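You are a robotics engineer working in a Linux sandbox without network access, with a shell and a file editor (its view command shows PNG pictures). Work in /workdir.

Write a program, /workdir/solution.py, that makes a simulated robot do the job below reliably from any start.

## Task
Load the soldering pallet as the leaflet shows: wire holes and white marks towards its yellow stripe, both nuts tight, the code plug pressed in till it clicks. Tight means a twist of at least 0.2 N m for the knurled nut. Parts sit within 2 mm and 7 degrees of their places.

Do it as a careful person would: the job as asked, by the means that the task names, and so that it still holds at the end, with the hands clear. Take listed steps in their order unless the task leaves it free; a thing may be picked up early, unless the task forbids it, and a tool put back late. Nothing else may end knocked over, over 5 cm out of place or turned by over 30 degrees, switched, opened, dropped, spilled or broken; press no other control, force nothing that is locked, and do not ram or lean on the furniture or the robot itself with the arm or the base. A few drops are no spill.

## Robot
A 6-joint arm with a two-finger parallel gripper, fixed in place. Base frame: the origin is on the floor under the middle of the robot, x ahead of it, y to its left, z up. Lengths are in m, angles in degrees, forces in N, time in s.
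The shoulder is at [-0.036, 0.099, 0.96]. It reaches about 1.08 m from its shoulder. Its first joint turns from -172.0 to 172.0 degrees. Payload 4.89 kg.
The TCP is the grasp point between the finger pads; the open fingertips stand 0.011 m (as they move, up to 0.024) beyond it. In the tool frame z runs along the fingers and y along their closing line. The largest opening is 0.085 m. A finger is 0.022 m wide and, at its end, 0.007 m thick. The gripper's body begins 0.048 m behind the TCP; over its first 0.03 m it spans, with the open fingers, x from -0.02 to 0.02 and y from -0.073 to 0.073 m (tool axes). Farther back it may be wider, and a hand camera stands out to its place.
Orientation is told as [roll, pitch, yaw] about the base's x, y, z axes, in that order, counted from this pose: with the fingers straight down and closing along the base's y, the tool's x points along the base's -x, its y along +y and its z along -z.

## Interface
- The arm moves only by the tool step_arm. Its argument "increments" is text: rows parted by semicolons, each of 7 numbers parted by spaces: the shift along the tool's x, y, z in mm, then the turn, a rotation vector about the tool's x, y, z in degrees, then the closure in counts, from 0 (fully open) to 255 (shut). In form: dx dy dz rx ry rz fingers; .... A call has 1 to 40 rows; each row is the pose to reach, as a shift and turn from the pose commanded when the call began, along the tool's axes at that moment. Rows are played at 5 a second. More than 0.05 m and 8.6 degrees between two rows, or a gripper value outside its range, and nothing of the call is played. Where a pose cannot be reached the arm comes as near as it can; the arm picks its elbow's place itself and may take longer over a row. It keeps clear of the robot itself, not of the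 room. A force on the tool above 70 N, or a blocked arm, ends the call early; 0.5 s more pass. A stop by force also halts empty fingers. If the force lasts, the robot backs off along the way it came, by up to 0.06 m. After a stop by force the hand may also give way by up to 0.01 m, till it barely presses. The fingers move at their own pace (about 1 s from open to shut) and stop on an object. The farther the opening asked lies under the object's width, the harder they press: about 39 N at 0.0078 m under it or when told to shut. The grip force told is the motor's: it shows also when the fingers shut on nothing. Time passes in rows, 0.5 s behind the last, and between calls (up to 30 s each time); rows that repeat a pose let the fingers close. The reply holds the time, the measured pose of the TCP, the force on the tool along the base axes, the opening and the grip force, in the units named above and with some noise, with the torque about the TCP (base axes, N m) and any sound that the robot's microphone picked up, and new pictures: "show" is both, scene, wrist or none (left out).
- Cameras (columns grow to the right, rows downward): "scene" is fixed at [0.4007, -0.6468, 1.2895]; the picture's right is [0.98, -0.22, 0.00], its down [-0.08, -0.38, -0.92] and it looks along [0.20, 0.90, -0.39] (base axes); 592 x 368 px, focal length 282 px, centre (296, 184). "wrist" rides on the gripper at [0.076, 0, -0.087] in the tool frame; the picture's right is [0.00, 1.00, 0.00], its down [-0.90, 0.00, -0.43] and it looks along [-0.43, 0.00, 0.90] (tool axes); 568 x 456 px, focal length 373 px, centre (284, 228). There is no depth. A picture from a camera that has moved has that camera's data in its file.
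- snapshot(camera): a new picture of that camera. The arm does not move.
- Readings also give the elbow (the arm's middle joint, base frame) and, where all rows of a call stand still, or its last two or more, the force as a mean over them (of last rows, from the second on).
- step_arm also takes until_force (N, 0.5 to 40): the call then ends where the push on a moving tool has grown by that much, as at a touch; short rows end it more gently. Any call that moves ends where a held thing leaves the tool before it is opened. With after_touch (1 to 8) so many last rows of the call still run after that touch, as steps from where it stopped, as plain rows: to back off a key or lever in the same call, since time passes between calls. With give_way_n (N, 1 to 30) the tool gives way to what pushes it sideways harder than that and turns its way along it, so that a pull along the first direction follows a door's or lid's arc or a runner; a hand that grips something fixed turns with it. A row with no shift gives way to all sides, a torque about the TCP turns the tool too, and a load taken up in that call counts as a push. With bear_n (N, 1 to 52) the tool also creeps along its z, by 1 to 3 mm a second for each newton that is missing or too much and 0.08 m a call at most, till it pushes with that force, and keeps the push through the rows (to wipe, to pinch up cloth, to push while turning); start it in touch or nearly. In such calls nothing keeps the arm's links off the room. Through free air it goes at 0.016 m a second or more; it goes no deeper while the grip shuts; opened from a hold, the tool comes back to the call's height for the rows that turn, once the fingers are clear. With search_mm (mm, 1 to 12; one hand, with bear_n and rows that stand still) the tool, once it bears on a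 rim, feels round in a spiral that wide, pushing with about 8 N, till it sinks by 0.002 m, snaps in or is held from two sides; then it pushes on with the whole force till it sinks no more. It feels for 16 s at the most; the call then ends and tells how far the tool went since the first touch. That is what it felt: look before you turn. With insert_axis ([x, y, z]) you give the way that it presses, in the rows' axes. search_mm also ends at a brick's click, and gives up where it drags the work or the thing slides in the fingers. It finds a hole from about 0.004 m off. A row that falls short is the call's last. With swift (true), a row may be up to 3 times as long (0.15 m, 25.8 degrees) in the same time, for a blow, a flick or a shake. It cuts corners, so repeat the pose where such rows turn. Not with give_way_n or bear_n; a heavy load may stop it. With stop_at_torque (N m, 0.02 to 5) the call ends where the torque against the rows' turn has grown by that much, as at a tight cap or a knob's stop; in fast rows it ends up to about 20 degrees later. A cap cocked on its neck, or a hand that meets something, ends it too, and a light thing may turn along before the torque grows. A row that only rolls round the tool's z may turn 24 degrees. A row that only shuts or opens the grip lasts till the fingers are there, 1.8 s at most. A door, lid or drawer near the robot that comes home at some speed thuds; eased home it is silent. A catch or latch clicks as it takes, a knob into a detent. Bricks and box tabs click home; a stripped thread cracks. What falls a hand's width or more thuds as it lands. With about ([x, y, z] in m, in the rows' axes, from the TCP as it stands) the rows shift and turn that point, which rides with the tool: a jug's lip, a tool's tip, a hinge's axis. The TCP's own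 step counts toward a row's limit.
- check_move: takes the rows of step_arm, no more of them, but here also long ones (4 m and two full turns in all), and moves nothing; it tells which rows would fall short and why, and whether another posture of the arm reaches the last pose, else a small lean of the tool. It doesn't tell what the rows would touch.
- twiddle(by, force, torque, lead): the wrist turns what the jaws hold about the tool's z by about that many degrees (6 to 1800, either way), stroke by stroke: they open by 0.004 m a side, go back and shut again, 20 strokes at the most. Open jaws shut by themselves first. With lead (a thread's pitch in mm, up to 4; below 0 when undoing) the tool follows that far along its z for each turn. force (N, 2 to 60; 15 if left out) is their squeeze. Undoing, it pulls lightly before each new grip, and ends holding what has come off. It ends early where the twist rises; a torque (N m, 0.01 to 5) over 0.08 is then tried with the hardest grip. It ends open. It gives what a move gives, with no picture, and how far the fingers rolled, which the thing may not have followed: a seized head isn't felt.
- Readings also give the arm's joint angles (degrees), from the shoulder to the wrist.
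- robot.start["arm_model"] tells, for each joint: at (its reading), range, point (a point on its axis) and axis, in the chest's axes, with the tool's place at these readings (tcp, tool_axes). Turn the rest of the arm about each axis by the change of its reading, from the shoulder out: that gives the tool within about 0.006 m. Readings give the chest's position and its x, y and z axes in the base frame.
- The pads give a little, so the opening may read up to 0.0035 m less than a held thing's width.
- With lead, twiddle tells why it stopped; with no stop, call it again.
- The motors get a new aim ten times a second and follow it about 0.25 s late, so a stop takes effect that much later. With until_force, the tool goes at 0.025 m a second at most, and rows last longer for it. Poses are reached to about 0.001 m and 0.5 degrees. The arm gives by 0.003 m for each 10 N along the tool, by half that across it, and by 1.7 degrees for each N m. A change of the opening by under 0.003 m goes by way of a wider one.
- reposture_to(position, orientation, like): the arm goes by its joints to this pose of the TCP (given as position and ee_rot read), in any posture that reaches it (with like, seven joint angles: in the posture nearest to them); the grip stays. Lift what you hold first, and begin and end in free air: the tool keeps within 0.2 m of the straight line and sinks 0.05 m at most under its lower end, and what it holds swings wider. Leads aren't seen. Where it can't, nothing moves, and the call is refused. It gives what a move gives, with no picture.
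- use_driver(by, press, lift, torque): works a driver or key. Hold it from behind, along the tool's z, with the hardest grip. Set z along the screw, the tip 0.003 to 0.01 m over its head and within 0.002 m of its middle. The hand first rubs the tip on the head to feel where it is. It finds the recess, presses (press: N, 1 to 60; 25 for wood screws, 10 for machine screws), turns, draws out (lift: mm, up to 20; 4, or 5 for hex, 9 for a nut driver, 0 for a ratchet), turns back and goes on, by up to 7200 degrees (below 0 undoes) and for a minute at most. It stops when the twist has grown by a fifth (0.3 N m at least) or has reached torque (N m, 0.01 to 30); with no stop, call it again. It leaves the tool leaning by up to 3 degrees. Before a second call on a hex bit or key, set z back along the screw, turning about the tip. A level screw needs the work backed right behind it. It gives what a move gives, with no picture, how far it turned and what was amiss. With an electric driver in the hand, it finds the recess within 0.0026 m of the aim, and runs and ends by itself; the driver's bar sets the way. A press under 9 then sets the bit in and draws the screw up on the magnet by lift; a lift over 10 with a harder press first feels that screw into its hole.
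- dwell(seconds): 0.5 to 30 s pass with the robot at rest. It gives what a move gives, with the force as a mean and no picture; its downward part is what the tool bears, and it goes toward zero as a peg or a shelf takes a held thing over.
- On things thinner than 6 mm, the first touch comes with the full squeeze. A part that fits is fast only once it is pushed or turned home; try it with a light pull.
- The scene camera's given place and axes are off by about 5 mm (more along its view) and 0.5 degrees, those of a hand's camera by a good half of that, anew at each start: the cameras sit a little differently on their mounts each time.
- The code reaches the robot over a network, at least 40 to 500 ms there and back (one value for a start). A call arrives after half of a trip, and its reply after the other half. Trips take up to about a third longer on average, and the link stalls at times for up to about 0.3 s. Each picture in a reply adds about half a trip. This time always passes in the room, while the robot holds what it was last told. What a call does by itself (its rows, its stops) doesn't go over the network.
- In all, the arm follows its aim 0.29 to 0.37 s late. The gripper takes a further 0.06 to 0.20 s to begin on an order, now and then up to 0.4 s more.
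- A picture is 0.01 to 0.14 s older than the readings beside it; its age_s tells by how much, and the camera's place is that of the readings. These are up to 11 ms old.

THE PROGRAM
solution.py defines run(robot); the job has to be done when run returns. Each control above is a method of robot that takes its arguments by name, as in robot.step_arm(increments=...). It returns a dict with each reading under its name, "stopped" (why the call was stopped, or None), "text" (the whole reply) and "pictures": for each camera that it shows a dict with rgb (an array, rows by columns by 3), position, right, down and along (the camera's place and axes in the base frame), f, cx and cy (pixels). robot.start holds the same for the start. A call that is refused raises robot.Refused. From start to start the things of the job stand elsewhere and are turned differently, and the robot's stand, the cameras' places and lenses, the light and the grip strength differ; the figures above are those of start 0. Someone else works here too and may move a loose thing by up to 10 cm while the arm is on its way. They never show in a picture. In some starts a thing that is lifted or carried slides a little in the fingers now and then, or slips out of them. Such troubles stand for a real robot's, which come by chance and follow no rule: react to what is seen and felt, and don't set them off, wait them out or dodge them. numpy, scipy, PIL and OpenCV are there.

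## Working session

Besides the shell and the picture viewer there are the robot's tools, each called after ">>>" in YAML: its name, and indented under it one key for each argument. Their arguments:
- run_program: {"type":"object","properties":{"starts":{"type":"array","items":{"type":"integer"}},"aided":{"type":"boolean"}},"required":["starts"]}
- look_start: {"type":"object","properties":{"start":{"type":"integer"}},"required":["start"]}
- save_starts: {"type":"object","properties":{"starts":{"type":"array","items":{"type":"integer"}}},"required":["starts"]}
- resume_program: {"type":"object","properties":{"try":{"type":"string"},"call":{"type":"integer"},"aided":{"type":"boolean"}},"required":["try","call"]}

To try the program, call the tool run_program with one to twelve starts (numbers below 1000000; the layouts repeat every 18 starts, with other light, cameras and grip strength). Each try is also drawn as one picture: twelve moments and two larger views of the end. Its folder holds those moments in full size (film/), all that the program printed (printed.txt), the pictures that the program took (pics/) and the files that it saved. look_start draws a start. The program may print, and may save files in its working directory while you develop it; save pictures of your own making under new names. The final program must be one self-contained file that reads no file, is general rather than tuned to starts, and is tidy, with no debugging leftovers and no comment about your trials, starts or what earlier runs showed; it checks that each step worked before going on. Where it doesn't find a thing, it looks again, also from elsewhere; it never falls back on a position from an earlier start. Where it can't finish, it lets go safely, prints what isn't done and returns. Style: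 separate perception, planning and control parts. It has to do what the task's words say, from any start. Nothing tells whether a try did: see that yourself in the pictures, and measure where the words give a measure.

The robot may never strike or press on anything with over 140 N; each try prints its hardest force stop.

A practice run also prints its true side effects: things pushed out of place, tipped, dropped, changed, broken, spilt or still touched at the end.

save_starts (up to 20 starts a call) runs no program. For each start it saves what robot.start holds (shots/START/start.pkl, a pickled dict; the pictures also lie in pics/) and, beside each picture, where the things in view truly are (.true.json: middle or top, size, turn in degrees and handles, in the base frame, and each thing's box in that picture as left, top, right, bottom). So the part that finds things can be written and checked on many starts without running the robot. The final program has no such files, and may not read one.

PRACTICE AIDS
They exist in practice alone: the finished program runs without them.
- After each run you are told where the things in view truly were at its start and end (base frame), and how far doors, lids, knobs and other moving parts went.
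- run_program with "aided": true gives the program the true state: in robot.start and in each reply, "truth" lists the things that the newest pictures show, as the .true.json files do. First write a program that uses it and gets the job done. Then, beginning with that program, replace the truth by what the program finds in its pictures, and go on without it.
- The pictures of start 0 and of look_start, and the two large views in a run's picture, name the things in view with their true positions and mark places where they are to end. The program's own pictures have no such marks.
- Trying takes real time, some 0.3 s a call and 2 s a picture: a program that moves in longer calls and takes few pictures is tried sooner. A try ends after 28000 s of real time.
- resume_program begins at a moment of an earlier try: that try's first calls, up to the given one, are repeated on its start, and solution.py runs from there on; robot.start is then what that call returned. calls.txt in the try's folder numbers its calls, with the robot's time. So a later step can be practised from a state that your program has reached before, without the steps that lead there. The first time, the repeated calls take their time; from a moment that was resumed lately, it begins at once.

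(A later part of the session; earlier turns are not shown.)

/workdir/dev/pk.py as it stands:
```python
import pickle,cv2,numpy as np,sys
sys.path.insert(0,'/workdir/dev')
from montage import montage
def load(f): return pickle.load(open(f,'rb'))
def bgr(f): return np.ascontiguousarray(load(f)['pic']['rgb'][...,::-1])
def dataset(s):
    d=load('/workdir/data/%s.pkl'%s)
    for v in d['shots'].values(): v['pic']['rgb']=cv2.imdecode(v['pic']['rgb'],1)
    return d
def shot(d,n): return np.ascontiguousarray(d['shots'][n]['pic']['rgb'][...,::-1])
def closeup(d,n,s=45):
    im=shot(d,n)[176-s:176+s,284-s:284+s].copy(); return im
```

```bash
cd /workdir; cat dev/src/80*.py dev/debug.py dev/exp1.py dev/ids.py
```

```text
# ======================================================================================
# The job
# ======================================================================================

# The pallet is inspected after each stage, before the next one covers it.
STAGES = (TERMINAL_PLACES + RELAY_PLACES, BOARD_PLACES, (BAR_PLACE,), NUT_PLACES, (PLUG_PLACE,))
PALLET_VIEWS = ((0, 5), (90, 35), (0, 45), (-90, 35), (180, 15))    # headings and slants


class Job:
    """Goes through the leaflet's steps, and starts a step anew when it goes wrong."""

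    def __init__(self, robot):
        self.scene = Scene()
        self.worker = Worker(robot, self.scene)
        self.surveys = 0
        self.focus = None           # where the hand last worked
        self.uninspected = set()    # places that were filled after the last inspection
        self.nuts_tight = False

    # ---- Looking the table over

    def find_pallet(self):
        worker, scene = self.worker, self.scene
        for x, y in ((0.6, 0.33), (0.6, 0.5), (0.6, 0.1), (0.5, 0.3), (0.6, -0.15), (0.7, 0.35)):
            view = worker.look(np.array([x, y, TABLE]), [unit([0.35, 0, -1])], 0.52)
            if not view:
                continue
            if not scene.pallet:
                worker.camera.balance(worker.arm.reply["pictures"]["wrist"]["rgb"])
                view = View(worker.arm.reply["pictures"]["wrist"], view.tool, view.gap, worker.camera)
            fit = find_standing(PALLET, Chart([view], (x - 0.35, y - 0.5), (x + 0.45, y + 0.55)))
            if fit and fit.edges + fit.area > 0.9:
                scene.pallet = scene.pallet or Thing(PALLET, fit.pose)
                scene.move_pallet(fit.pose)
                return view
        raise Setback("the pallet wasn't found")

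    def view_pallet(self, angles):
        views = [self.worker.look(self.scene.pallet.pose[:3, 3] + 0.02 * Z,
                                  [looking(around + aside, tilt) for aside in (0, 15, -15)], 0.24, costs=[0, 60, 60])
                 for around, tilt in angles]
        if not any(views):
            raise Setback("the pallet can't be looked at")
        return [view for view in views if view]

    def measure_pallet(self, views):
        """Fits the pallet to views from all sides; that also shows how the camera is mounted."""
        scene, views = self.scene, views + self.view_pallet(PALLET_VIEWS)
        seed = climb(PALLET, scene.pallet.pose[None], views, 3 * MM, 5, freedom=(1, 1, 0, 0, 0, 1))[0][0]
        scene.move_pallet(refine(PALLET, seed, views, STANDING, scene.screens(scene.pallet),
                                 reaches=(12, 8, 5, 3, 2), calibrate=True).pose)

    def sweep(self, offsets, middle):
        """Views of the table around a point; each sweep looks from other directions."""
        aside, views = (0.0, 0.4, -0.4)[self.surveys % 3], []
        self.surveys += 1
        for offset in offsets:
            target = np.r_[middle[:2] + offset, TABLE]
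            ahead = 0.1 if target[0] < self.scene.pallet.pose[0, 3] else 0.33
            ways = unit([[ahead, aside, -1], [ahead + 0.25, aside / 2, -1]])
            views.append(self.worker.look(target, ways, 0.36, above=10, costs=[0, 60]))
        return [view for view in views if view]

    def sweep_table(self):
        rows = (0.22, 0.04, -0.14, -0.32) if self.surveys == 0 else (0.27, 0.11, -0.05, -0.21, -0.37)
        offsets = [(-0.13, y) for y in rows] + [(0.05, y) for y in rows[::-1]]
        return self.sweep(offsets, self.scene.pallet.pose[:3, 3])

    def sweep_around(self, point):
        return self.sweep([(-0.05, 0.07), (-0.05, -0.07), (0.05, -0.07), (0.05, 0.07)], point)

    def begin(self):
        scene, overview = self.scene, self.find_pallet()
        middle = scene.pallet.pose[:3, 3]

        def place_leaflets(views, offsets):
            scene.leaflets = [Thing(LEAFLET, find_leaflet(views, middle + offset * Y).pose) for offset in offsets]

        place_leaflets([overview], [0])
        views = self.sweep_table()
        self.measure_pallet(views + [overview])
        place_leaflets(views + [overview], [0, -0.5])
        self.focus = middle
        scene.take_stock(views)
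        if any(scene.missing(shape) for shape in SIGNS):
            scene.take_stock(views + self.sweep_table(), anywhere=True)

    def examine(self, part):
        """Measures a part from close by."""
        worker, scene = self.worker, self.scene
        self.focus = part.centre
        views = worker.look_around(part, 3)
        fit, lead = identify(part, views, scene.screens(part))
        for _ in range(3):
            if not fit or lead > 0.1:
                break
            part.pose = fit.pose
            views = worker.look_around(part, 1, views, slant=45)
            fit, lead = identify(part, views, scene.screens(part))
        if not fit:
            scene.loose.remove(part)
            scene.decoys.append(part)
            raise Setback(f"the {part.shape.name} is not where it was thought to be")
        part.pose, part.merit = fit.pose, fit.merit

    def inspect(self, places):
        """Looks at the pallet from three sides. Parts that don't sit right count as loose again."""
        scene, views = self.scene, self.view_pallet(PALLET_VIEWS[1:4])
        self.worker.follow_pallet(views)
        for place in places:
            part = scene.loaded[place]
            fit = seen_in_place(place, scene.pallet, views, scene.screens(part))
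            scene.unload(place)
            if fit:
                part.pose = fit.pose
                scene.load(place, part)
        self.uninspected.clear()

    # ---- Loading

    def next_part(self, place):
        """A loose part for the place: one that lies there already, else one that nothing lies on."""
        scene = self.scene
        for _ in range(3):
            parts = scene.parts(place.shape)
            if parts:
                there = scene.lying_on(Thing(place.shape, place.on(scene.pallet)))
                return min(parts, key=lambda part: (part not in there, len(scene.lying_on(part)), -part.merit))
            scene.take_stock(self.sweep_table(), anywhere=True)
            scene.decoys.clear()
        raise Setback(f"no {place.shape.name} was found")

    def plan_aside(self, part):
        others = self.scene.without(part)
        return self.worker.planner.aside(part, others, free_surfaces(self.scene.chart, others))

    def move_aside(self, part, plan):
        if not plan:
            raise Setback(f"the fingers can't get at the {part.shape.name}")
        self.worker.pick_up(part, plan)
        return self.worker.set_down(plan.end, plan.end_play)

    def load(self, place):
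        """Brings a part into its place, setting it down between if it lies awkwardly."""
        worker, scene = self.worker, self.scene
        part = self.next_part(place)
        for moves in range(5):
            self.examine(part)
            for some in PLACES:
                if some.shape is part.shape and some not in scene.loaded and some.takes(part.pose, scene.pallet):
                    return scene.load(some, part)
            in_the_way = scene.lying_on(part) + scene.lying_on(Thing(place.shape, place.on(scene.pallet)))
            other = next((other for other in in_the_way if other is not part), None)
            if other:
                self.examine(other)
                self.move_aside(other, self.plan_aside(other))
                continue
            plan = worker.planner.direct(part, place, scene.pallet, scene.without(part))
            if not plan or plan.cost > 3.0 + moves:
                plan = self.plan_aside(part) or plan
            if not plan or plan.pallet is None:
                part = self.move_aside(part, plan)
                continue
            worker.pick_up(part, plan)
            self.focus = place.on(scene.pallet)[:3, 3]
            self.uninspected.add(place)
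            part = worker.fit(place)
            if seen_in_place(place, scene.pallet, [worker.view()], scene.screens(part)):
                return scene.load(place, part)
        raise Setback(f"the {place.shape.name} can't be brought into its place")

    def tighten_nuts(self):
        """Tightens the nuts by turns, so that the bar stays level, till one no longer gives."""
        self.uninspected.update(NUT_PLACES)
        for count, place in enumerate(NUT_PLACES[::-1] * 3):
            nut = self.scene.loaded[place]
            self.focus = nut.centre
            rolled = self.worker.tighten(nut)
            nut.pose = place.on(self.scene.pallet)
            if count > 1 and rolled < 90:
                self.nuts_tight = True
                return
        raise Setback("the nuts keep giving")

    # ---- Going on after a setback

    def free_hand(self):
        """Takes the hand up, and sets down what it holds."""
        worker, scene = self.worker, self.scene
        if worker.held and not worker.holding():
            self.focus, worker.held = worker.arm.pose[:3, 3], None
        worker.rise()
        if worker.held:
            part = Thing(worker.held.shape, worker.arm.pose @ worker.held.pose)
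            grip = inverse(worker.held.pose)
            up = min(part.shape.rests, key=lambda up: angle(up, -grip[:3, 2]))
            end = worker.planner.berth(part, grip, worker.plan.width, up, scene.things,
                                       free_surfaces(scene.chart, scene.things))
            self.focus = worker.set_down(*(end or (worker.plan.start, worker.plan.play))).centre

    def recover(self):
        """Frees the hand, and looks what has changed."""
        scene = self.scene
        self.free_hand()
        if scene.chart:
            views = self.view_pallet(PALLET_VIEWS[:1])
            if not recheck(scene.pallet, views, scene.screens(scene.pallet), 2 * MM):
                self.measure_pallet([self.find_pallet()])
            scene.take_stock(self.sweep_around(self.focus), anywhere=True)

    def next_step(self):
        """The first step that is still to be done, or None."""
        if not self.scene.chart:
            return self.begin
        for places in STAGES:
            for place in places:
                if place not in self.scene.loaded:
                    return partial(self.load, place)
            if self.uninspected.intersection(places):
                return partial(self.inspect, places)
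            if places is NUT_PLACES and not self.nuts_tight:
                return self.tighten_nuts
        return None

    def work(self):
        """Takes step after step, till the job is done or too many have gone wrong in a row."""
        setbacks = 0
        for _ in range(80):
            try:
                if setbacks:
                    self.recover()
                step = self.next_step()
                if not step:
                    return
                step()
                setbacks = 0
            except Setback as setback:
                print(f"Setback: {setback}.")
                setbacks += 1
                if setbacks > 6:
                    return

    def left_to_do(self):
        left = [f"a {place.shape.name} is not in its place" for place in PLACES if place not in self.scene.loaded]
        return left + ["the nuts are not tight"] * (not self.nuts_tight)

    def run(self):
        try:
            self.work()
        finally:
            with suppress(Setback):
                self.free_hand()
            left = self.left_to_do()
            print(f"Not done: {'; '.join(left)}." if left else "The pallet is loaded.")


def run(robot):
    Job(robot).run()


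# ---- dev only: logging
import pickle as _pk, time as _time, traceback as _tb
_LOG={'views':[],'calls':[]}; _CAP=[2600]
_TN={'clamp bar':'clamp bar','board':'relay board','knurled nut':'knurled nut','screw terminal':'screw terminal','relay':'cube relay','code plug':'code plug','pallet':'soldering pallet'}
_J=[None]
def _say(*a): print('%6.0f'%_J[0].worker.arm.reply['clock'],*a,flush=True)
def _mm(v): return '(%s)'%' '.join('%.1f'%(x*1000) for x in v)
def _rv(T): return '[%s]'%' '.join('%.1f'%x for x in Rotation.from_matrix(T[:3,:3]).as_rotvec(degrees=True))
def _truth(shape,T):
    ts=[t for t in (_J[0].worker.arm.reply.get('truth') or []) if t['name']==_TN.get(shape.name)]
    if not ts: return ''
    c=apply(T,shape.middle); t=min(ts,key=lambda t:np.linalg.norm(c-t['centre']))
    return ' true:%s tilt %s/%.0f yaw %s/%.1f'%(_mm(c-t['centre']),t.get('tilt'),angle(T[:3,2],Z),t.get('yaw'),np.degrees(np.arctan2(T[1,0],T[0,0])))
def _wrap(owner,name,after=None,before=None):
    f=getattr(owner,name) if not isinstance(owner,dict) else owner[name]
    def g(*a,**k):
        if before: before(*a,**k)
        r=f(*a,**k)
        if after: after(r,*a,**k)
        return r
    if isinstance(owner,dict): owner[name]=g
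    else: setattr(owner,name,g)
def _view(r,w):
    p=dict(w.arm.reply['pictures']['wrist']); p.pop('rgb'); r.n=len(_LOG['views'])
    _LOG['views'].append(dict(pic=p,call=len(_LOG['calls']),tool=r.tool,gap=r.gap,mount=w.camera.mount.copy(),gains=w.camera.gains,light=w.camera.table_light,truth=w.arm.reply.get('truth'),held=w.held and (w.held.shape.name,w.held.pose.copy()),things=[(t.shape.name,t.pose.copy()) for t in w.scene.things],clock=w.arm.reply['clock']))
_wrap(Worker,'view',_view)
G=globals()
def _setup(robot): pass
_wrap(G,'identify',lambda r,t,v,s:_say('identify',t.shape.name,'v%s'%[x.n for x in v],'lead %.2f'%r[1],*(('e%.2f a%.2f'%(r[0].edges,r[0].area),'at',_mm(apply(r[0].pose,t.shape.middle)-_J[0].scene.pallet.pose[:3,3]),'tilt %.0f'%angle(r[0].pose[:3,2],Z),_truth(t.shape,r[0].pose)) if r[0] else ('NONE',))))
_wrap(G,'find_in_hand',lambda r,h,v:_say(' in hand v%d e%.2f a%.2f moved'%(v.n,r.edges,r.area),_mm(apply(r.pose,h.shape.middle)-h.centre),_rv(r.pose@inverse(h.pose)),'gap %.1f'%(v.gap*1000),_truth(h.shape,v.tool@r.pose)))
def _plan(w,part,p):
    _say(' pick','D' if p.pallet is not None else 'A%.0f'%angle(p.end[:3,2],Z),'c%.1f w%.0f tip%s tilt %.0f>%.0f play %.0f/%.0f'%(p.cost,p.width*1000,_mm(apply(p.grip,fingertip(p.width)*Z)),angle((p.start@p.grip)[:3,2],-Z),angle((p.end@p.grip)[:3,2],-Z),p.play*1000,p.end_play*1000))
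_wrap(Worker,'pick_up',lambda r,w,part,p:_say(' lifted gap %.1f grip %.0f'%(w.arm.gap*1000,w.arm.reply['grip_force'])),_plan)
_SEAT=[None]
_wrap(Worker,'bring_to',lambda r,w,p:_SEAT.__setitem__(0,r))
def _state(w):
    s=''
    if w.held and _SEAT[0] is not None:
        D=inverse(_J[0].scene.pallet.pose)[:3,:3]; T=w.arm.pose@w.held.pose; s='off%s %s'%(_mm(D@(T-_SEAT[0])[:3,3]),_rv(pose(D)@T@inverse(_SEAT[0])@pose(D.T)))
    return s+' F%s gap %.1f'%(np.round(w.arm.force,1).tolist(),w.arm.gap*1000)
def _extra(t): return ' | '.join(l for l in t.split('\n') if l and not any(l.startswith(k) for k in ('clock','position','ee_rot','wrist_','finger_gap','grip_force','joint ang','elbow','chest','mean force','truth','joints allow','stopped')))[:200]
_wrap(Worker,'bring_to',lambda r,w,p:_say(' over',_state(w)))
_wrap(Arm,'feel',lambda r,a,*x,**k:r and _say('  touch',_state(_J[0].worker),'short %.1f'%(distance(a.pose,x[0])*1000),'' if 'changed by as much' in str(a.reply['stopped']) else a.reply['stopped']))
_wrap(Arm,'bear',lambda r,a,*x,**k:_say('  bear',x,_state(_J[0].worker),str(a.reply['stopped'])[:14],_extra(a.reply['text'])))
_wrap(Arm,'twiddle',lambda r,a,*x,**k:_say('  twiddle',k['by'],'z %.1f'%((a.pose[2,3]-TABLE)*1000),_state(_J[0].worker),str(a.reply['stopped'])[:40],_extra(a.reply['text'])))
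_wrap(Worker,'let_go',lambda r,w,p:_SEAT.__setitem__(0,None),lambda w,p:_say(' let go',_state(w)))
_call0=Arm._call
class _Cap(BaseException): pass
def _call1(self,control,**k):
    if self.reply['clock']>_CAP[0]: raise _Cap()
    aim=self.aim.copy(); _call0(self,control,**k); r=self.reply
    _LOG['calls'].append(dict(control=control,args=k,aim=aim,pose=self.pose,reply={a:b for a,b in r.items() if a not in('pictures','truth')}))
    for key in r:
        if key not in _KEYS and r[key] is not None: _say('  KEY',key,r[key])
    if r['stopped'] and not any(w in r['stopped'] for w in ('changed by as much','it sank and bears','torque asked for')): _say('  STOP',r['stopped'],np.round(self.force,1).tolist())
_KEYS=['stopped','text','clock','position','ee_rot','wrist_force','wrist_torque','finger_gap','grip_force','joint angles','elbow','chest position','chest axes','pictures','truth','mean force','fingers rolled','strokes',"joints allow a turn about the tool's z of",'the tool went since the first touch']
Arm._call=_call1
_mp=Scene.move_pallet
def _mp1(s,T):
    d=inverse(s.pallet.pose)@T
    if distance(d,pose())>.0003 or turn_between(d,pose())>.12: _say('  pallet moved',_mm(d[:3,3]),_rv(d))
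    _mp(s,T)
Scene.move_pallet=_mp1
_wrap(Scene,'take_stock',lambda r,s,v,**k:_say('stock v%d-%d'%(v[0].n,v[-1].n),' '.join('%s:%.2f'%(t.shape.name.split()[-1],t.merit) for t in s.loose if t.shape in SIGNS),'missing',[sh.name for sh in SIGNS if s.missing(sh)]+[sh.name for sh in FURNISHINGS if not s.parts(sh)]))
_wrap(G,'recheck',lambda r,t,v,s,*x:(r is None or len(v)==1 and r.edges+r.area<1.1) and _say('  recheck',t.shape.name,[x.n for x in v],r and 'e%.2f a%.2f view %.2f'%(r.edges,r.area,r.in_view)))
_ref=refine
def refine(shape,T,views,*a,**k):
    f=_ref(shape,T,views,*a,**k)
    import sys
    who=sys._getframe(1).f_code.co_name
    if who=='seen_in_place' and len(views)==1: _LAST[0]=f
    if who=='follow_pallet' and f.edges<.6: _say('  pallet e%.2f'%f.edges,[v.n for v in views])
    return f
_LAST=[None]
def _sip(r,place,pal,views,scr):
    f=r or (_LAST[0] if len(views)==1 else None); T=place.on(pal)
    _say(' in place' if r else ' NOT in place',place.shape.name,'v%s'%[v.n for v in views],*(('e%.2f a%.2f w%.2f'%(f.edges,f.area,f.in_view),_mm((inverse(T)@f.pose)[:3,3]),_rv(inverse(T)@f.pose)) if f else ()),_truth(place.shape,T))
_wrap(G,'seen_in_place',_sip)
def run(robot):
    t0=_time.process_time(); j=Job(robot); _J[0]=j; _setup(robot)
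    try: j.run()
    except _Cap: print('CAP')
    except Exception: print(_tb.format_exc()[-1500:])
    finally:
        _pk.dump(_LOG,open('views.pkl','wb')); print('cpu %.0f s, %d views, clock %.0f'%(_time.process_time()-t0,len(_LOG['views']),j.worker.arm.reply['clock']))
# ---- dev only: sub-jobs
_T,_R,_B,_N=TERMINAL_PLACES,RELAY_PLACES,BOARD_PLACES,NUT_PLACES; _A=(BAR_PLACE,); _P=(PLUG_PLACE,)
_SUB={4:(_B,_A,_N,_P),11:(_B,_A,_N,_P),5:(_T[:1],_B,_A,_N,_P),9:(_B,_A,_N,_P),15:(_B,_A,_N,_P),0:(_B,_A,_N,_P),
      14:(_P,_T+_R,_B),17:(_P,_R,_A,_N),7:(_P,_T[:2],_A,_N),1:(_P,_T[:1],_A,_N),3:(_P,_T[:1]+_R[:1],_A,_N),2:(_P,_R[:1],_B,_A,_N)}
_V={}
def _setup(robot):
    k=_IDS[tuple(robot.start['position'])]; _V['k']=k; G['STAGES']=_SUB[k]; _CAP[0]=950
    _V['force']={4:15,11:35,5:25,9:25,15:35,0:15}.get(k,25); print('start',k,_V)
_np0=Job.next_part
def _np1(self,place):
    p=_np0(self,place); parts=self.scene.parts(place.shape)
    if self.scene.lying_on(Thing(place.shape,place.on(self.scene.pallet))): return p
    return max(parts,key=lambda q:round(angle(q.pose[:3,2],Z)/15)+5*len(self.scene.lying_on(q))+q.merit*.1)
Job.next_part=_np1
def _nuts(w):
    w.view(); ts=w.arm.reply.get('truth') or []
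    _say('   truth',[(t['name'][-3:],round(t['centre'][1],3),t['foot_top_z'][0],t['yaw'],t['tilt']) for t in ts if t['name'] in('knurled nut','clamp bar') and t['centre'][2]>.775])
def _start_nut(self,place,seat):
    self.touch_down(seat)
    if _V['k']!=0:
        self.arm.bear(8,search_mm=3); self.arm.ease_off()
    self.check_grip(); _nuts(self)
    for by in ((360,360,360) if _V['k'] in (4,11,7) else (1080,)):
        self.arm.twiddle(by=by,force=_V['force'],lead=1.0); _nuts(self)
        if self.arm.reply['stopped']: break
    return True
Worker.start_nut=_start_nut
def _tighten(self,nut):
    self.reach_nut(nut); rolled=0.; a=self.arm
    for _ in range(5):
        a.twiddle(by=1800,force=_V['force'],torque=0.3,lead=1.0); rolled+=a.reply['fingers rolled']; stop=a.reply['stopped']; _nuts(self)
        if stop: break
    if 'torque asked' in str(stop):
        a.set_opening(.018); T=a.pose.copy(); t0=a.reply['wrist_torque'][2]
        a.play(a.aim@pose(turn(Z,np.arange(1,21)*.6)),stop_at_torque=.25)
        _say('   proof turned %.1f torque %.2f>%.2f grip %.0f'%(turn_between(T,a.pose),t0,a.reply['wrist_torque'][2],a.reply['grip_force']),a.reply['stopped'])
        a.set_opening(.04); _nuts(self)
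    self.rise()
    if 'torque asked' not in str(stop): raise Setback('not tight')
    return rolled
Worker.tighten=_tighten
def _press(self,place,seat):
    a=self.arm; self.touch_down(seat)
    if _V['k']%2: a.set_opening(0); _say('  shut grip',a.reply['grip_force'],_state(self))
    a.bear(8,search_mm=3)
    for f in (14,20,28,36,46):
        if 'click' in a.reply['text']: break
        a.bear(f)
    a.ease_off(); _say('  eased',_state(self))
    a.slide(shifted(a.aim,1.5*MM*Z)); _say('  pulled',_state(self)); a.slide(shifted(a.aim,-1.5*MM*Z)); self.check_hold()
    return True
Worker.press_in=_press
_IDS={(0.3314, 0.4515, 1.0182): 0, (0.4369, -0.1301, 1.0717): 1, (0.5498, 0.1078, 1.0222): 2, (0.4244, 0.2038, 1.0023): 3, (0.1991, 0.4607, 1.0425): 4, (0.4921, -0.0618, 1.002): 5, (0.0685, 0.541, 0.9918): 6, (0.3696, 0.2686, 1.0206): 7, (0.1317, 0.6201, 0.9846): 8, (0.5679, -0.0066, 1.0649): 9, (0.3704, 0.2779, 1.0362): 10, (0.3237, 0.5142, 0.9852): 11, (0.5409, 0.1473, 1.0138): 12, (0.5692, 0.2691, 1.0446): 13, (0.2089, 0.5774, 1.0841): 14, (0.5059, 0.1212, 1.0721): 15, (0.5918, -0.1042, 0.9816): 16, (0.5498, 0.1079, 0.9991): 17, (0.4582, 0.2106, 1.0108): 18, (0.4531, 0.2822, 1.0631): 19}
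```

```bash
cd /workdir; cat dev/t_survey.py dev/runs.py dev/t_plan.py dev/lib.py; ls; ls tries 2>/dev/null | tail -30
```

```text
from lib import *
import pickle,resource
cv2.setNumThreads(1)
cal=pickle.load(open('/workdir/data/cal.pkl','rb'))
TN={BAR:'clamp bar',BOARD:'relay board',NUT:'knurled nut',TERMINAL:'screw terminal',RELAY:'cube relay',PLUG:'code plug'}
FN=['clamp parts block','flat parts block','small board rest','plug carton','board case']
sets=[int(a) for a in sys.argv[1:]] or SETS
for s in sets:
    d=dataset(s); cam,V=views_of(d); t0=time.process_time(); msg=[]
    f=find_standing(PALLET,Chart([V['over0']],(0.25,-0.15),(1.05,0.9)))
    e=(f.pose[:2,3]-cal[s][1][:2,3])*1000; msg.append('pallet %.0f %.0f q%.2f'%(*e,f.score))
    P=cal[s][1][:3,3]; cam.mount=cal[s][0]
    vs=[V[n] for n in V if n.startswith('surv')]
    sc=Scene(); sc.pallet=Thing(PALLET,cal[s][1]); sc.leaflets=[find_leaflet(vs+[V['over0']],P+o*Y) for o in (0,-.5)]
    t1=time.process_time(); sc.take_stock(vs)
    for sh,n in zip(FURNISHINGS,FN):
        if not sc.parts(sh): msg.append('NO '+n); continue
        t=tr(d,n); x=sc.parts(sh)[0]
        if t:
            e=np.linalg.norm(x.centre[:2]-t[0]['centre'][:2])*1000; dy=(yawof(x.pose)-t[0]['yaw']+90)%180-90
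            if e>2 or abs(dy)>2: msg.append('%s err %.0f %.0f'%(n,e,dy))
    for sh in SIGNS:
        ts=tr(d,TN[sh]); o=[]
        for x in sc.parts(sh):
            t=min(ts,key=lambda t:np.linalg.norm(x.centre-t['centre'])); e=np.linalg.norm(x.centre-t['centre'])*1000; dt=angle(x.pose[:3,2],Z)-t['tilt']
            o.append('%.1f'%x.merit+('' if e<3 and abs(dt)<8 else '(e%.0f t%.0f)'%(e,dt)))
        msg.append(sh.name.split()[-1][:5]+' '+' '.join(o)+(' MISSING' if sc.missing(sh) else ''))
    ys,xs=np.nonzero(sc.table.extent); msg.append('x>%.0f y<%.0f'%(xs.min()*2-340,ys.max()*2-580))
    print(s,'; '.join(msg),'%.0f+%.0fs'%(t1-t0,time.process_time()-t1),resource.getrusage(0).ru_maxrss//1024,flush=True)
    pickle.dump(([(k.shape.name,k.pose) for k in sc.things],sc.table.bare,sc.table.low,sc.table.high),open('/workdir/data/world_%d.pkl'%s,'wb'))
from lib import *
import pickle,os
SH={s.name:s for s in (PALLET,TERMINAL,RELAY,BOARD,BAR,NUT,PLUG,LEAFLET,*FURNISHINGS)}
TN={'clamp bar':'clamp bar','board':'relay board','knurled nut':'knurled nut','screw terminal':'screw terminal','relay':'cube relay','code plug':'code plug','pallet':'soldering pallet'}
def rundir(r): return sorted(glob.glob('/workdir/runs/*_start%s'%r))[-1] if str(r).isdigit() else '/workdir/runs/'+r
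def load(r):
    d=rundir(r); V=pickle.load(open(d+'/views.pkl','rb'))
    if isinstance(V,dict): 
        fs=sorted(glob.glob(d+'/pics/*_wrist.png'),key=lambda f:int(os.path.basename(f).split('_')[0]))[1:]
        for v,f in zip(V['views'],fs): v['file']=f
        return V['views']
    return V
def calls(r): return pickle.load(open(rundir(r)+'/views.pkl','rb'))['calls']
def mkview(v,cam=None):
    p=dict(v['pic'])
    p['rgb']=cv2.imdecode(p['rgb'],1) if 'rgb' in p else cv2.imread(v['file'])[...,::-1]
    w=View(p,v['tool'],v['gap'],cam or Camera(v['mount'].copy(),v['gains'],v['light'])); return w
def things(v): return [Thing(SH[n],T.copy()) for n,T in v['things']]
def truth(v,shape,c):
    ts=[t for t in (v['truth'] or []) if t['name']==TN[shape.name]]
    return min(ts,key=lambda t:np.linalg.norm(c-t['centre'])) if ts else None
def mm(v): return '(%s)'%' '.join('%5.1f'%(x*1000) for x in v)
def rv(T): return '[%s]'%' '.join('%5.1f'%x for x in Rotation.from_matrix(T[:3,:3]).as_rotvec(degrees=True))
def tile(ims,n,path):
    h=max(i.shape[0] for i in ims); w=max(i.shape[1] for i in ims)
    ims=[cv2.copyMakeBorder(i,0,h-i.shape[0],0,w-i.shape[1],0) for i in ims]; ims+=[ims[0]*0]*(-len(ims)%n)
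    cv2.imwrite(path,np.vstack([np.hstack(ims[i:i+n]) for i in range(0,len(ims),n)]))
from lib import *
import pickle
cal=pickle.load(open('/workdir/data/cal.pkl','rb'))
SH={s.name:s for s in (PALLET,LEAFLET,BAR,BOARD,NUT,TERMINAL,RELAY,PLUG)+FURNISHINGS}
PLACES={TERMINAL:[(x,-21,14) for x in STATIONS],RELAY:[(x,15,14) for x in STATIONS],BOARD:[(x,0,31) for x in STATIONS],BAR:[(0,-5,32.6)],NUT:[(*s,44.6) for s in STUDS],PLUG:[(*SOCKET,9)]}
def desc(p,sh):
    t=p.start@p.grip; e=p.end@p.grip; tip=apply(p.grip,fingertip(p.width)*Z)*1000
    return '%s c%.1f w%.0f tip(%.0f,%.0f,%.1f) tilt%.0f>%.0f play%.0f/%.0f'%('D' if p.final else 'A%.0f@%.0f'%(angle(p.end[:3,2],Z),(apply(p.end,sh.corners)[:,2].min()-TABLE)*1000),p.cost,p.width*1000,*tip,angle(t[:3,2],-Z),angle(e[:3,2],-Z),p.play*1000,p.end_play*1000)
def rested(sh,T):
    ups=sh.rests; 
    if sh.round and 75<angle(T[:3,2],Z)<105: return T
    up=Z if angle(T[:3,2],Z)<75 else ups[np.argmin(angle(ups@T[:3,:3].T,Z))]
    R=turn_onto(T[:3,:3]@up,Z)@T[:3,:3]; T2=pose(R,apply(T,sh.middle))@pose(position=-sh.middle)
    T2[2,3]+=apply(T,sh.corners)[:,2].min()-apply(T2,sh.corners)[:,2].min(); return T2
if __name__=='__main__':
  for sh in HANDLING:
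    t0=time.time(); g=grips_of(sh); t1=time.time(); o=lay_downs(sh); print(sh.name,len(g.costs),[int(np.isfinite(c).sum()) for _,c,_ in o],'%.1f %.1f'%(t1-t0,time.time()-t1))
  for s in [int(a) for a in sys.argv[1:]] or SETS:
    d=dataset(s); cam,V=views_of(d); cam.mount=cal[s][0]; P=cal[s][1]
    chart=Chart([V[n] for n in V if n.startswith('surv')],P[:2,3]+[-.3,-.56],P[:2,3]+[.2,.4])
    things=[Thing(SH[n],T) for n,T in pickle.load(open('/workdir/data/world_%d.pkl'%s,'rb'))]
    pl=Planner(Mover(Kinematics(d['start'])),[]); T0=time.time(); print('---',s,s%18)
    for sh,places in PLACES.items():
        for part,place in zip([t for t in things if t.shape is sh],places):
            t0=time.time(); goal=P@pose(position=np.array(place)*MM); msg=[]; tilt=angle(part.pose[:3,2],Z)
            for o in things:
                if o.shape in PLACES and o.lies_on(part):
                    rest=[t for t in things if t is not o]; p=pl.aside(o,rest,free_surfaces(chart,rest)); msg.append('[%s %s]'%(o.shape.name,p and desc(p,o.shape)))
                    if p: o.pose=rested(o.shape,p.end)
            for k in range(4):
                rest=[t for t in things if t is not part]
                p=pl.direct(part,goal,rest)
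                if p is None or p.cost>3.5 and k<2:
                    if p: msg.append('(%.1f)'%p.cost)
                    p=pl.aside(part,rest,free_surfaces(chart,rest)) or p
                if p is None: msg.append('NONE'); break
                msg.append(desc(p,sh)); part.pose=goal if p.final else rested(sh,p.end)
                if p.final: break
            if len(msg)>1 or not p or p.cost>2 or time.time()-t0>5 or len(sys.argv)==2: print(' ',sh.name.split()[-1],'t%.0f'%tilt,' | '.join(msg),'%.1fs'%(time.time()-t0),flush=True)
import sys,glob,time
sys.path.insert(0,'/workdir/dev')
from pk import *
exec(''.join(open(f).read() for f in sorted(glob.glob('/workdir/dev/src/*.py'))),globals())
SETS=[18,19,20,21,22,23,24,25,26,27,28,29,30,31,14,33,34,17]
def views_of(d):
    cam=Camera(); cam.balance(d['shots']['over0']['pic']['rgb'])
    return cam,{n:View(v['pic'],v['tool'],v['gap'],cam) for n,v in d['shots'].items()}
def paintmap(v):
    out=np.zeros(v.rgb.shape,np.float32)
    for n,c in dict(green=(0,200,0),gold=(0,200,255),red=(0,0,255),brown=(40,70,120),blue=(255,60,0),black=(120,0,120),grey=(90,90,90),metal=(165,165,165)).items():
        out+=v.paint(n)[...,None]*np.array(c,np.float32)
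    return (np.clip(out,0,255)*(0.4+0.6*v.clear[...,None])).astype(np.uint8)
def bgrv(v): return np.ascontiguousarray(np.clip(v.rgb[...,::-1],0,255).astype(np.uint8))
def draw(v,shape,T,scale=1,crop=None,col=(255,0,255),im=None,matches=False):
    if im is None:
        im=bgrv(v)
        if scale!=1: im=cv2.resize(im,None,fx=scale,fy=scale,interpolation=cv2.INTER_CUBIC)
    m=match_edges(shape,T,v,2)
    if m:
        px=v.project(apply(T,m.points))
        for p in px:
            q=((p+.5)*scale-.5)
            cv2.circle(im,(int(round(q[0]*8)),int(round(q[1]*8))),6,col,-1,cv2.LINE_AA,3)
    if crop:
        c=np.round((v.project(apply(T,shape.middle))+.5)*scale).astype(int); s=int(crop*scale)
        im=cv2.copyMakeBorder(im,s,s,s,s,0); c=np.clip(c,0,np.array(im.shape[1::-1])-2*s); im=im[c[1]:c[1]+2*s,c[0]:c[0]+2*s]
    return im
def tr(d,name): return [t for t in d['truth'] if t['name']==name]
def yawof(T): return np.degrees(np.arctan2(T[1,0],T[0,0]))
def rectify(v,T,origin,ex,ey,w,h,res=0.2):
    """plane patch in part frame (mm)"""
    u,vv=np.meshgrid(np.arange(w/res+1)*res,np.arange(h/res+1)*res)
    P=(np.array(origin)+u[...,None]*np.array(ex)+vv[...,None]*np.array(ey))*MM
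    px=v.project(apply(T,P.reshape(-1,3))).reshape(u.shape+(2,))
    return lookup(v.rgb,px),lookup(v.clear,px)
def grid(im,x0,y0,res,step=5,flip=False):
    im=np.ascontiguousarray(np.clip(im[...,::-1],0,255).astype(np.uint8))
    for x in np.arange(np.ceil(x0/step)*step,x0+im.shape[1]*res,step):
        c=int(round((x-x0)/res)); cv2.line(im,(c,0),(c,6),(0,255,255),1); cv2.putText(im,'%d'%x,(c-8,18),0,.35,(0,255,255))
    for y in np.arange(np.ceil(y0/step)*step,y0+im.shape[0]*res,step):
        c=int(round((y-y0)/res)); cv2.line(im,(0,c),(6,c),(0,255,255),1); cv2.putText(im,'%d'%y,(8,c+4),0,.35,(0,255,255))
    return im
data
dev
pics
runs
shots
solution.py
start0
view
```

```bash
cd /workdir; ls runs | tail -30; cd dev; cat > tmp.py <<'E'
from runs import *
import collections
for r in sorted(os.listdir('/workdir/runs'))[-22:]:
    p='/workdir/runs/'+r+'/printed.txt'
    if os.path.exists(p): print(r, os.path.getsize(p), os.path.exists('/workdir/runs/'+r+'/views.pkl'))
E
OMP_NUM_THREADS=1 python3 tmp.py; grep -h -A12 "over off" /workdir/runs/*start4/printed.txt | tail -70 | cut -c1-220
```

```text
008_start17
009_start18
009_start19
009_start20
009_start21
009_start22
009_start23
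009_start24
009_start25
010_start26
010_start27
010_start28
010_start29
010_start30
010_start31
010_start33
010_start34
011_start4
012_start0
012_start1
012_start11
012_start14
012_start15
012_start17
012_start2
012_start3
012_start4
012_start5
012_start7
012_start9
009_start25 190 False
010_start26 191 False
010_start27 192 False
010_start28 190 False
010_start29 190 False
010_start30 190 False
010_start31 190 False
010_start33 190 False
010_start34 191 False
011_start4 26023 True
012_start0 81 False
012_start1 13261 True
012_start11 118 False
012_start14 86 False
012_start15 6595 True
012_start17 11736 True
012_start2 81 False
012_start3 119 False
012_start4 84 False
012_start5 115 False
012_start7 82 False
012_start9 82 False
  1204  pick D c1.6 w18 tip(0.0 0.0 6.2) tilt 1>0 play 7/4
  1227  lifted gap 18.0 grip 17
  1231  in hand v151 e0.98 a0.26 moved (-0.0 0.1 -0.9) [0.1 0.1 -0.0] gap 18.0  true:(-0.5 0.0 1.3) tilt 1/0 yaw 90.0/-89.6
  1231   pallet moved (-0.1 -0.5 0.0) [0.0 -0.0 0.0]
  1234  in hand v152 e1.00 a0.65 moved (-0.0 -0.0 -0.0) [-0.0 0.1 -0.0] gap 18.0  true:(-0.6 -0.2 0.9) tilt 1/0 yaw 90.0/-89.8
  1237  over off(0.1 0.0 18.7) [-0.1 0.1 -0.2] F[0.5, -0.3, -0.3] gap 18.0
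  1241   touch off(-0.3 0.1 0.9) [-0.1 0.4 -0.1] F[-0.1, 0.1, -0.5] gap 18.0 short 3.9 
  1241  let go off(-0.3 0.1 0.9) [-0.1 0.4 -0.1] F[-0.1, 0.1, -0.5] gap 18.0
  1260  confirm clamp bar v[153, 154, 155] e0.81 a0.68 off (-0.4 -0.1 0.5) [1.2 -0.1 -0.1]  true:(-0.4 0.2 -0.4) tilt 0/0 yaw 90.0/-90.1
  1274 identify knurled nut v[156, 157, 158] lead 0.37 e0.77 a0.91 at (-102.6 -155.2 6.2) tilt 0  true:(0.0 -0.1 0.2) tilt 0/0 yaw -34.0/38.7
  1274  pick D c0.0 w26 tip(-0.0 0.0 3.0) tilt 0>0 play 7/4
  1294  lifted gap 26.0 grip 16
  1298  in hand v160 e0.87 a0.91 moved (0.1 0.1 0.2) [0.2 2.4 -0.1] gap 26.0  true:(-0.5 0.1 -0.9) tilt 0/2 yaw -28.0/89.7
  1298   pallet moved (0.4 -0.0 0.0) [0.0 -0.0 -0.0]
  1300  in hand v161 e0.83 a0.92 moved (0.0 0.0 -0.0) [0.1 0.5 -0.1] gap 26.0  true:(-0.4 0.3 -0.3) tilt 3/1 yaw -28.0/90.1
  1303  over off(0.8 -0.4 9.3) [-0.0 -0.1 0.1] F[-0.4, 0.0, -1.1] gap 26.0
  1305   touch off(0.4 -0.2 5.6) [-0.1 -0.1 0.1] F[0.2, 0.8, -0.6] gap 26.0 short 8.6 
  1372   twiddle off(-1.2 0.2 0.8) [8.3 0.8 149.7] F[-0.1, -0.0, -0.0] gap 39.1 None fingers rolled: 1110.0 | strokes: 7
  1438   twiddle off(-0.5 0.1 -2.1) [7.7 0.2 149.9] F[0.0, 0.2, 0.0] gap 38.4 None fingers rolled: 900.0 | strokes: 6
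  1504   twiddle off(0.8 0.7 -2.4) [7.5 -0.6 150.6] F[-0.3, 0.0, -0.5] gap 38.4 None fingers rolled: 900.0 | strokes: 6
  1592   twiddle off(-1.2 0.4 -2.2) [-4.9 -0.2 -105.8] F[-0.2, -0.2, -0.4] gap 39.0 None fingers rolled: 796.0 | strokes: 8
  1645   twiddle off(-1.0 -0.7 -2.8) [-3.4 -0.3 -87.4] F[0.0, 0.1, -0.0] gap 39.0 the twist at the wrist rose to the torque asked for fingers rolled: 316.0 | strokes: 7 | stopped: the twist at the wrist rose to the torqu
  1645  let go off(-1.0 -0.7 -2.8) [-3.4 -0.3 -87.4] F[0.0, 0.1, -0.0] gap 39.0
  1663   pallet moved (-0.4 -0.2 -0.0) [-0.0 -0.0 0.0]
  1663  confirm knurled nut v[162, 163, 164] e0.78 a0.69 off (-0.1 0.5 -1.7) [1.9 -1.0 4.6]  true:(-0.4 0.1 0.9) tilt 0/0 yaw -147.0/-90.1
Setback: the knurled nut doesn't sit right.
  1677 stock v165-168 nut:1.69 plug:1.36 nut:0.00 missing []
  1691 identify knurled nut v[169, 170, 171] lead 0.44 e0.91 a0.89 at (120.6 -252.1 6.2) tilt 0  true:(0.0 0.0 0.2) tilt 0/0 yaw 115.0/24.9
--
  1723  over off(-0.6 -0.3 10.7) [0.3 0.1 0.4] F[-1.7, 1.4, 6.8] gap 26.0
  1724   touch off(0.4 0.3 8.1) [0.2 0.1 0.4] F[0.1, 0.1, 0.0] gap 26.0 short 11.1 
  1746   twiddle off(2.5 5.3 5.2) [-1.5 0.0 -29.5] F[0.2, 0.0, 0.1] gap 0.0 the grip shut on nothing fingers rolled: 210.0 | strokes: 2 | stopped: the grip shut on nothing
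  1746  let go off(2.5 5.3 5.2) [-1.5 0.0 -29.5] F[0.2, 0.0, 0.1] gap 0.0
  1763  confirm knurled nut v[175, 176, 177] e0.76 a0.89 off (0.1 0.7 -1.4) [3.6 -1.1 -14.5]  true:(-0.3 0.2 0.9) tilt 0/0 yaw -147.0/-90.1
  1775 identify knurled nut v[178, 179, 180] lead 0.02 NONE
Setback: the knurled nut is not where it was thought to be.
  1788 stock v181-184 plug:1.36 nut:1.76 missing []
  1808 identify knurled nut v[185, 186, 187] lead 0.43 e0.77 a0.92 at (-7.8 96.9 50.3) tilt 0  true:(-0.3 0.1 -0.7) tilt 2/0 yaw -118.0/4.1
  1808  pick D c0.1 w26 tip(-0.0 0.0 3.0) tilt 0>0 play 7/4
  1834  lifted gap 25.9 grip 16
  1837  in hand v189 e0.81 a0.97 moved (0.6 0.0 -0.7) [0.0 5.6 -0.0] gap 25.9  true:(0.1 -1.0 0.9) tilt 2/6 yaw -116.0/89.7
  1837   pallet moved (-0.2 0.5 0.0) [-0.0 0.0 0.0]
--
  1842  over off(-0.2 0.3 9.4) [0.1 0.0 -0.3] F[0.4, -0.8, 2.5] gap 25.9
  1844   touch off(-1.0 0.4 7.8) [0.0 0.0 -0.3] F[-0.1, -0.4, 0.0] gap 25.9 short 10.8 
  1910   twiddle off(-4.4 2.8 17.6) [13.6 -0.1 128.8] F[-0.1, -0.0, 0.1] gap 39.2 None fingers rolled: 1130.0 | strokes: 7
  1912   twiddle off(-4.6 3.1 19.7) [13.6 -0.1 128.8] F[0.1, 0.2, 1.1] gap 0.0 the jaws are shut, and hold nothing fingers rolled: 0.0 | strokes: 0 | stopped: the jaws are shut, and hold nothing
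  1912  let go off(-4.6 3.1 19.7) [13.6 -0.1 128.8] F[0.1, 0.2, 1.1] gap 0.0
  1928   pallet moved (0.2 -0.4 -0.0) [-0.0 -0.0 0.0]
  1928  confirm knurled nut v[191, 192, 193] e0.26 a-0.01 off (-2.6 -0.0 -0.4) [1.1 9.8 -1.0]  true:(3.5 -11.8 -7.0) tilt 2/0 yaw -160.0/-90.0
Setback: the knurled nut doesn't sit right.
  1942   recheck knurled nut [196, 195, 197, 194] None
  1942 stock v194-197 plug:1.36 nut:1.74 missing []
  1961 identify knurled nut v[198, 199, 200] lead 0.45 e0.78 a0.87 at (-8.7 -112.3 58.0) tilt 0  true:(-0.1 -0.1 -0.0) tilt 2/0 yaw -160.0/22.1
  1961  pick D c0.0 w26 tip(-0.0 0.0 3.0) tilt 0>0 play 7/4
  1984  lifted gap 25.5 grip 17
--
  1992  over off(0.1 -0.5 9.4) [-0.1 -0.3 0.2] F[1.3, 0.3, 2.9] gap 25.5
  1993   touch off(-0.0 -0.8 8.8) [-0.2 -0.2 0.1] F[0.3, 0.5, 0.3] gap 25.5 short 11.8 
  2049   twiddle off(-0.9 -1.2 18.7) [-6.0 -0.2 -50.2] F[-0.1, 0.2, 0.8] gap 0.0 the grip shut on nothing fingers rolled: 770.0 | strokes: 5 | stopped: the grip shut on nothing
  2049  let go off(-0.9 -1.2 18.7) [-6.0 -0.2 -50.2] F[-0.1, 0.2, 0.8] gap 0.0
  2064   pallet moved (0.3 -0.2 -0.0) [-0.0 0.0 0.0]
  2064  confirm knurled nut v[204, 205, 206] e0.29 a-0.08 off (-0.6 2.1 -0.8) [7.6 2.5 9.6]  true:(1.6 -12.8 -7.0) tilt 2/0 yaw 178.0/-90.0
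Setback: the knurled nut doesn't sit right.
  2078   recheck knurled nut [210, 209, 208, 207] None
  2078 stock v207-210 plug:1.36 nut:1.76 missing []
  2095 identify knurled nut v[211, 212, 213] lead 0.06 NONE
Setback: the knurled nut is not where it was thought to be.
  2110 stock v214-217 plug:1.36 nut:1.74 missing []
  2128 identify knurled nut v[218, 219, 220] lead 0.07 NONE
```

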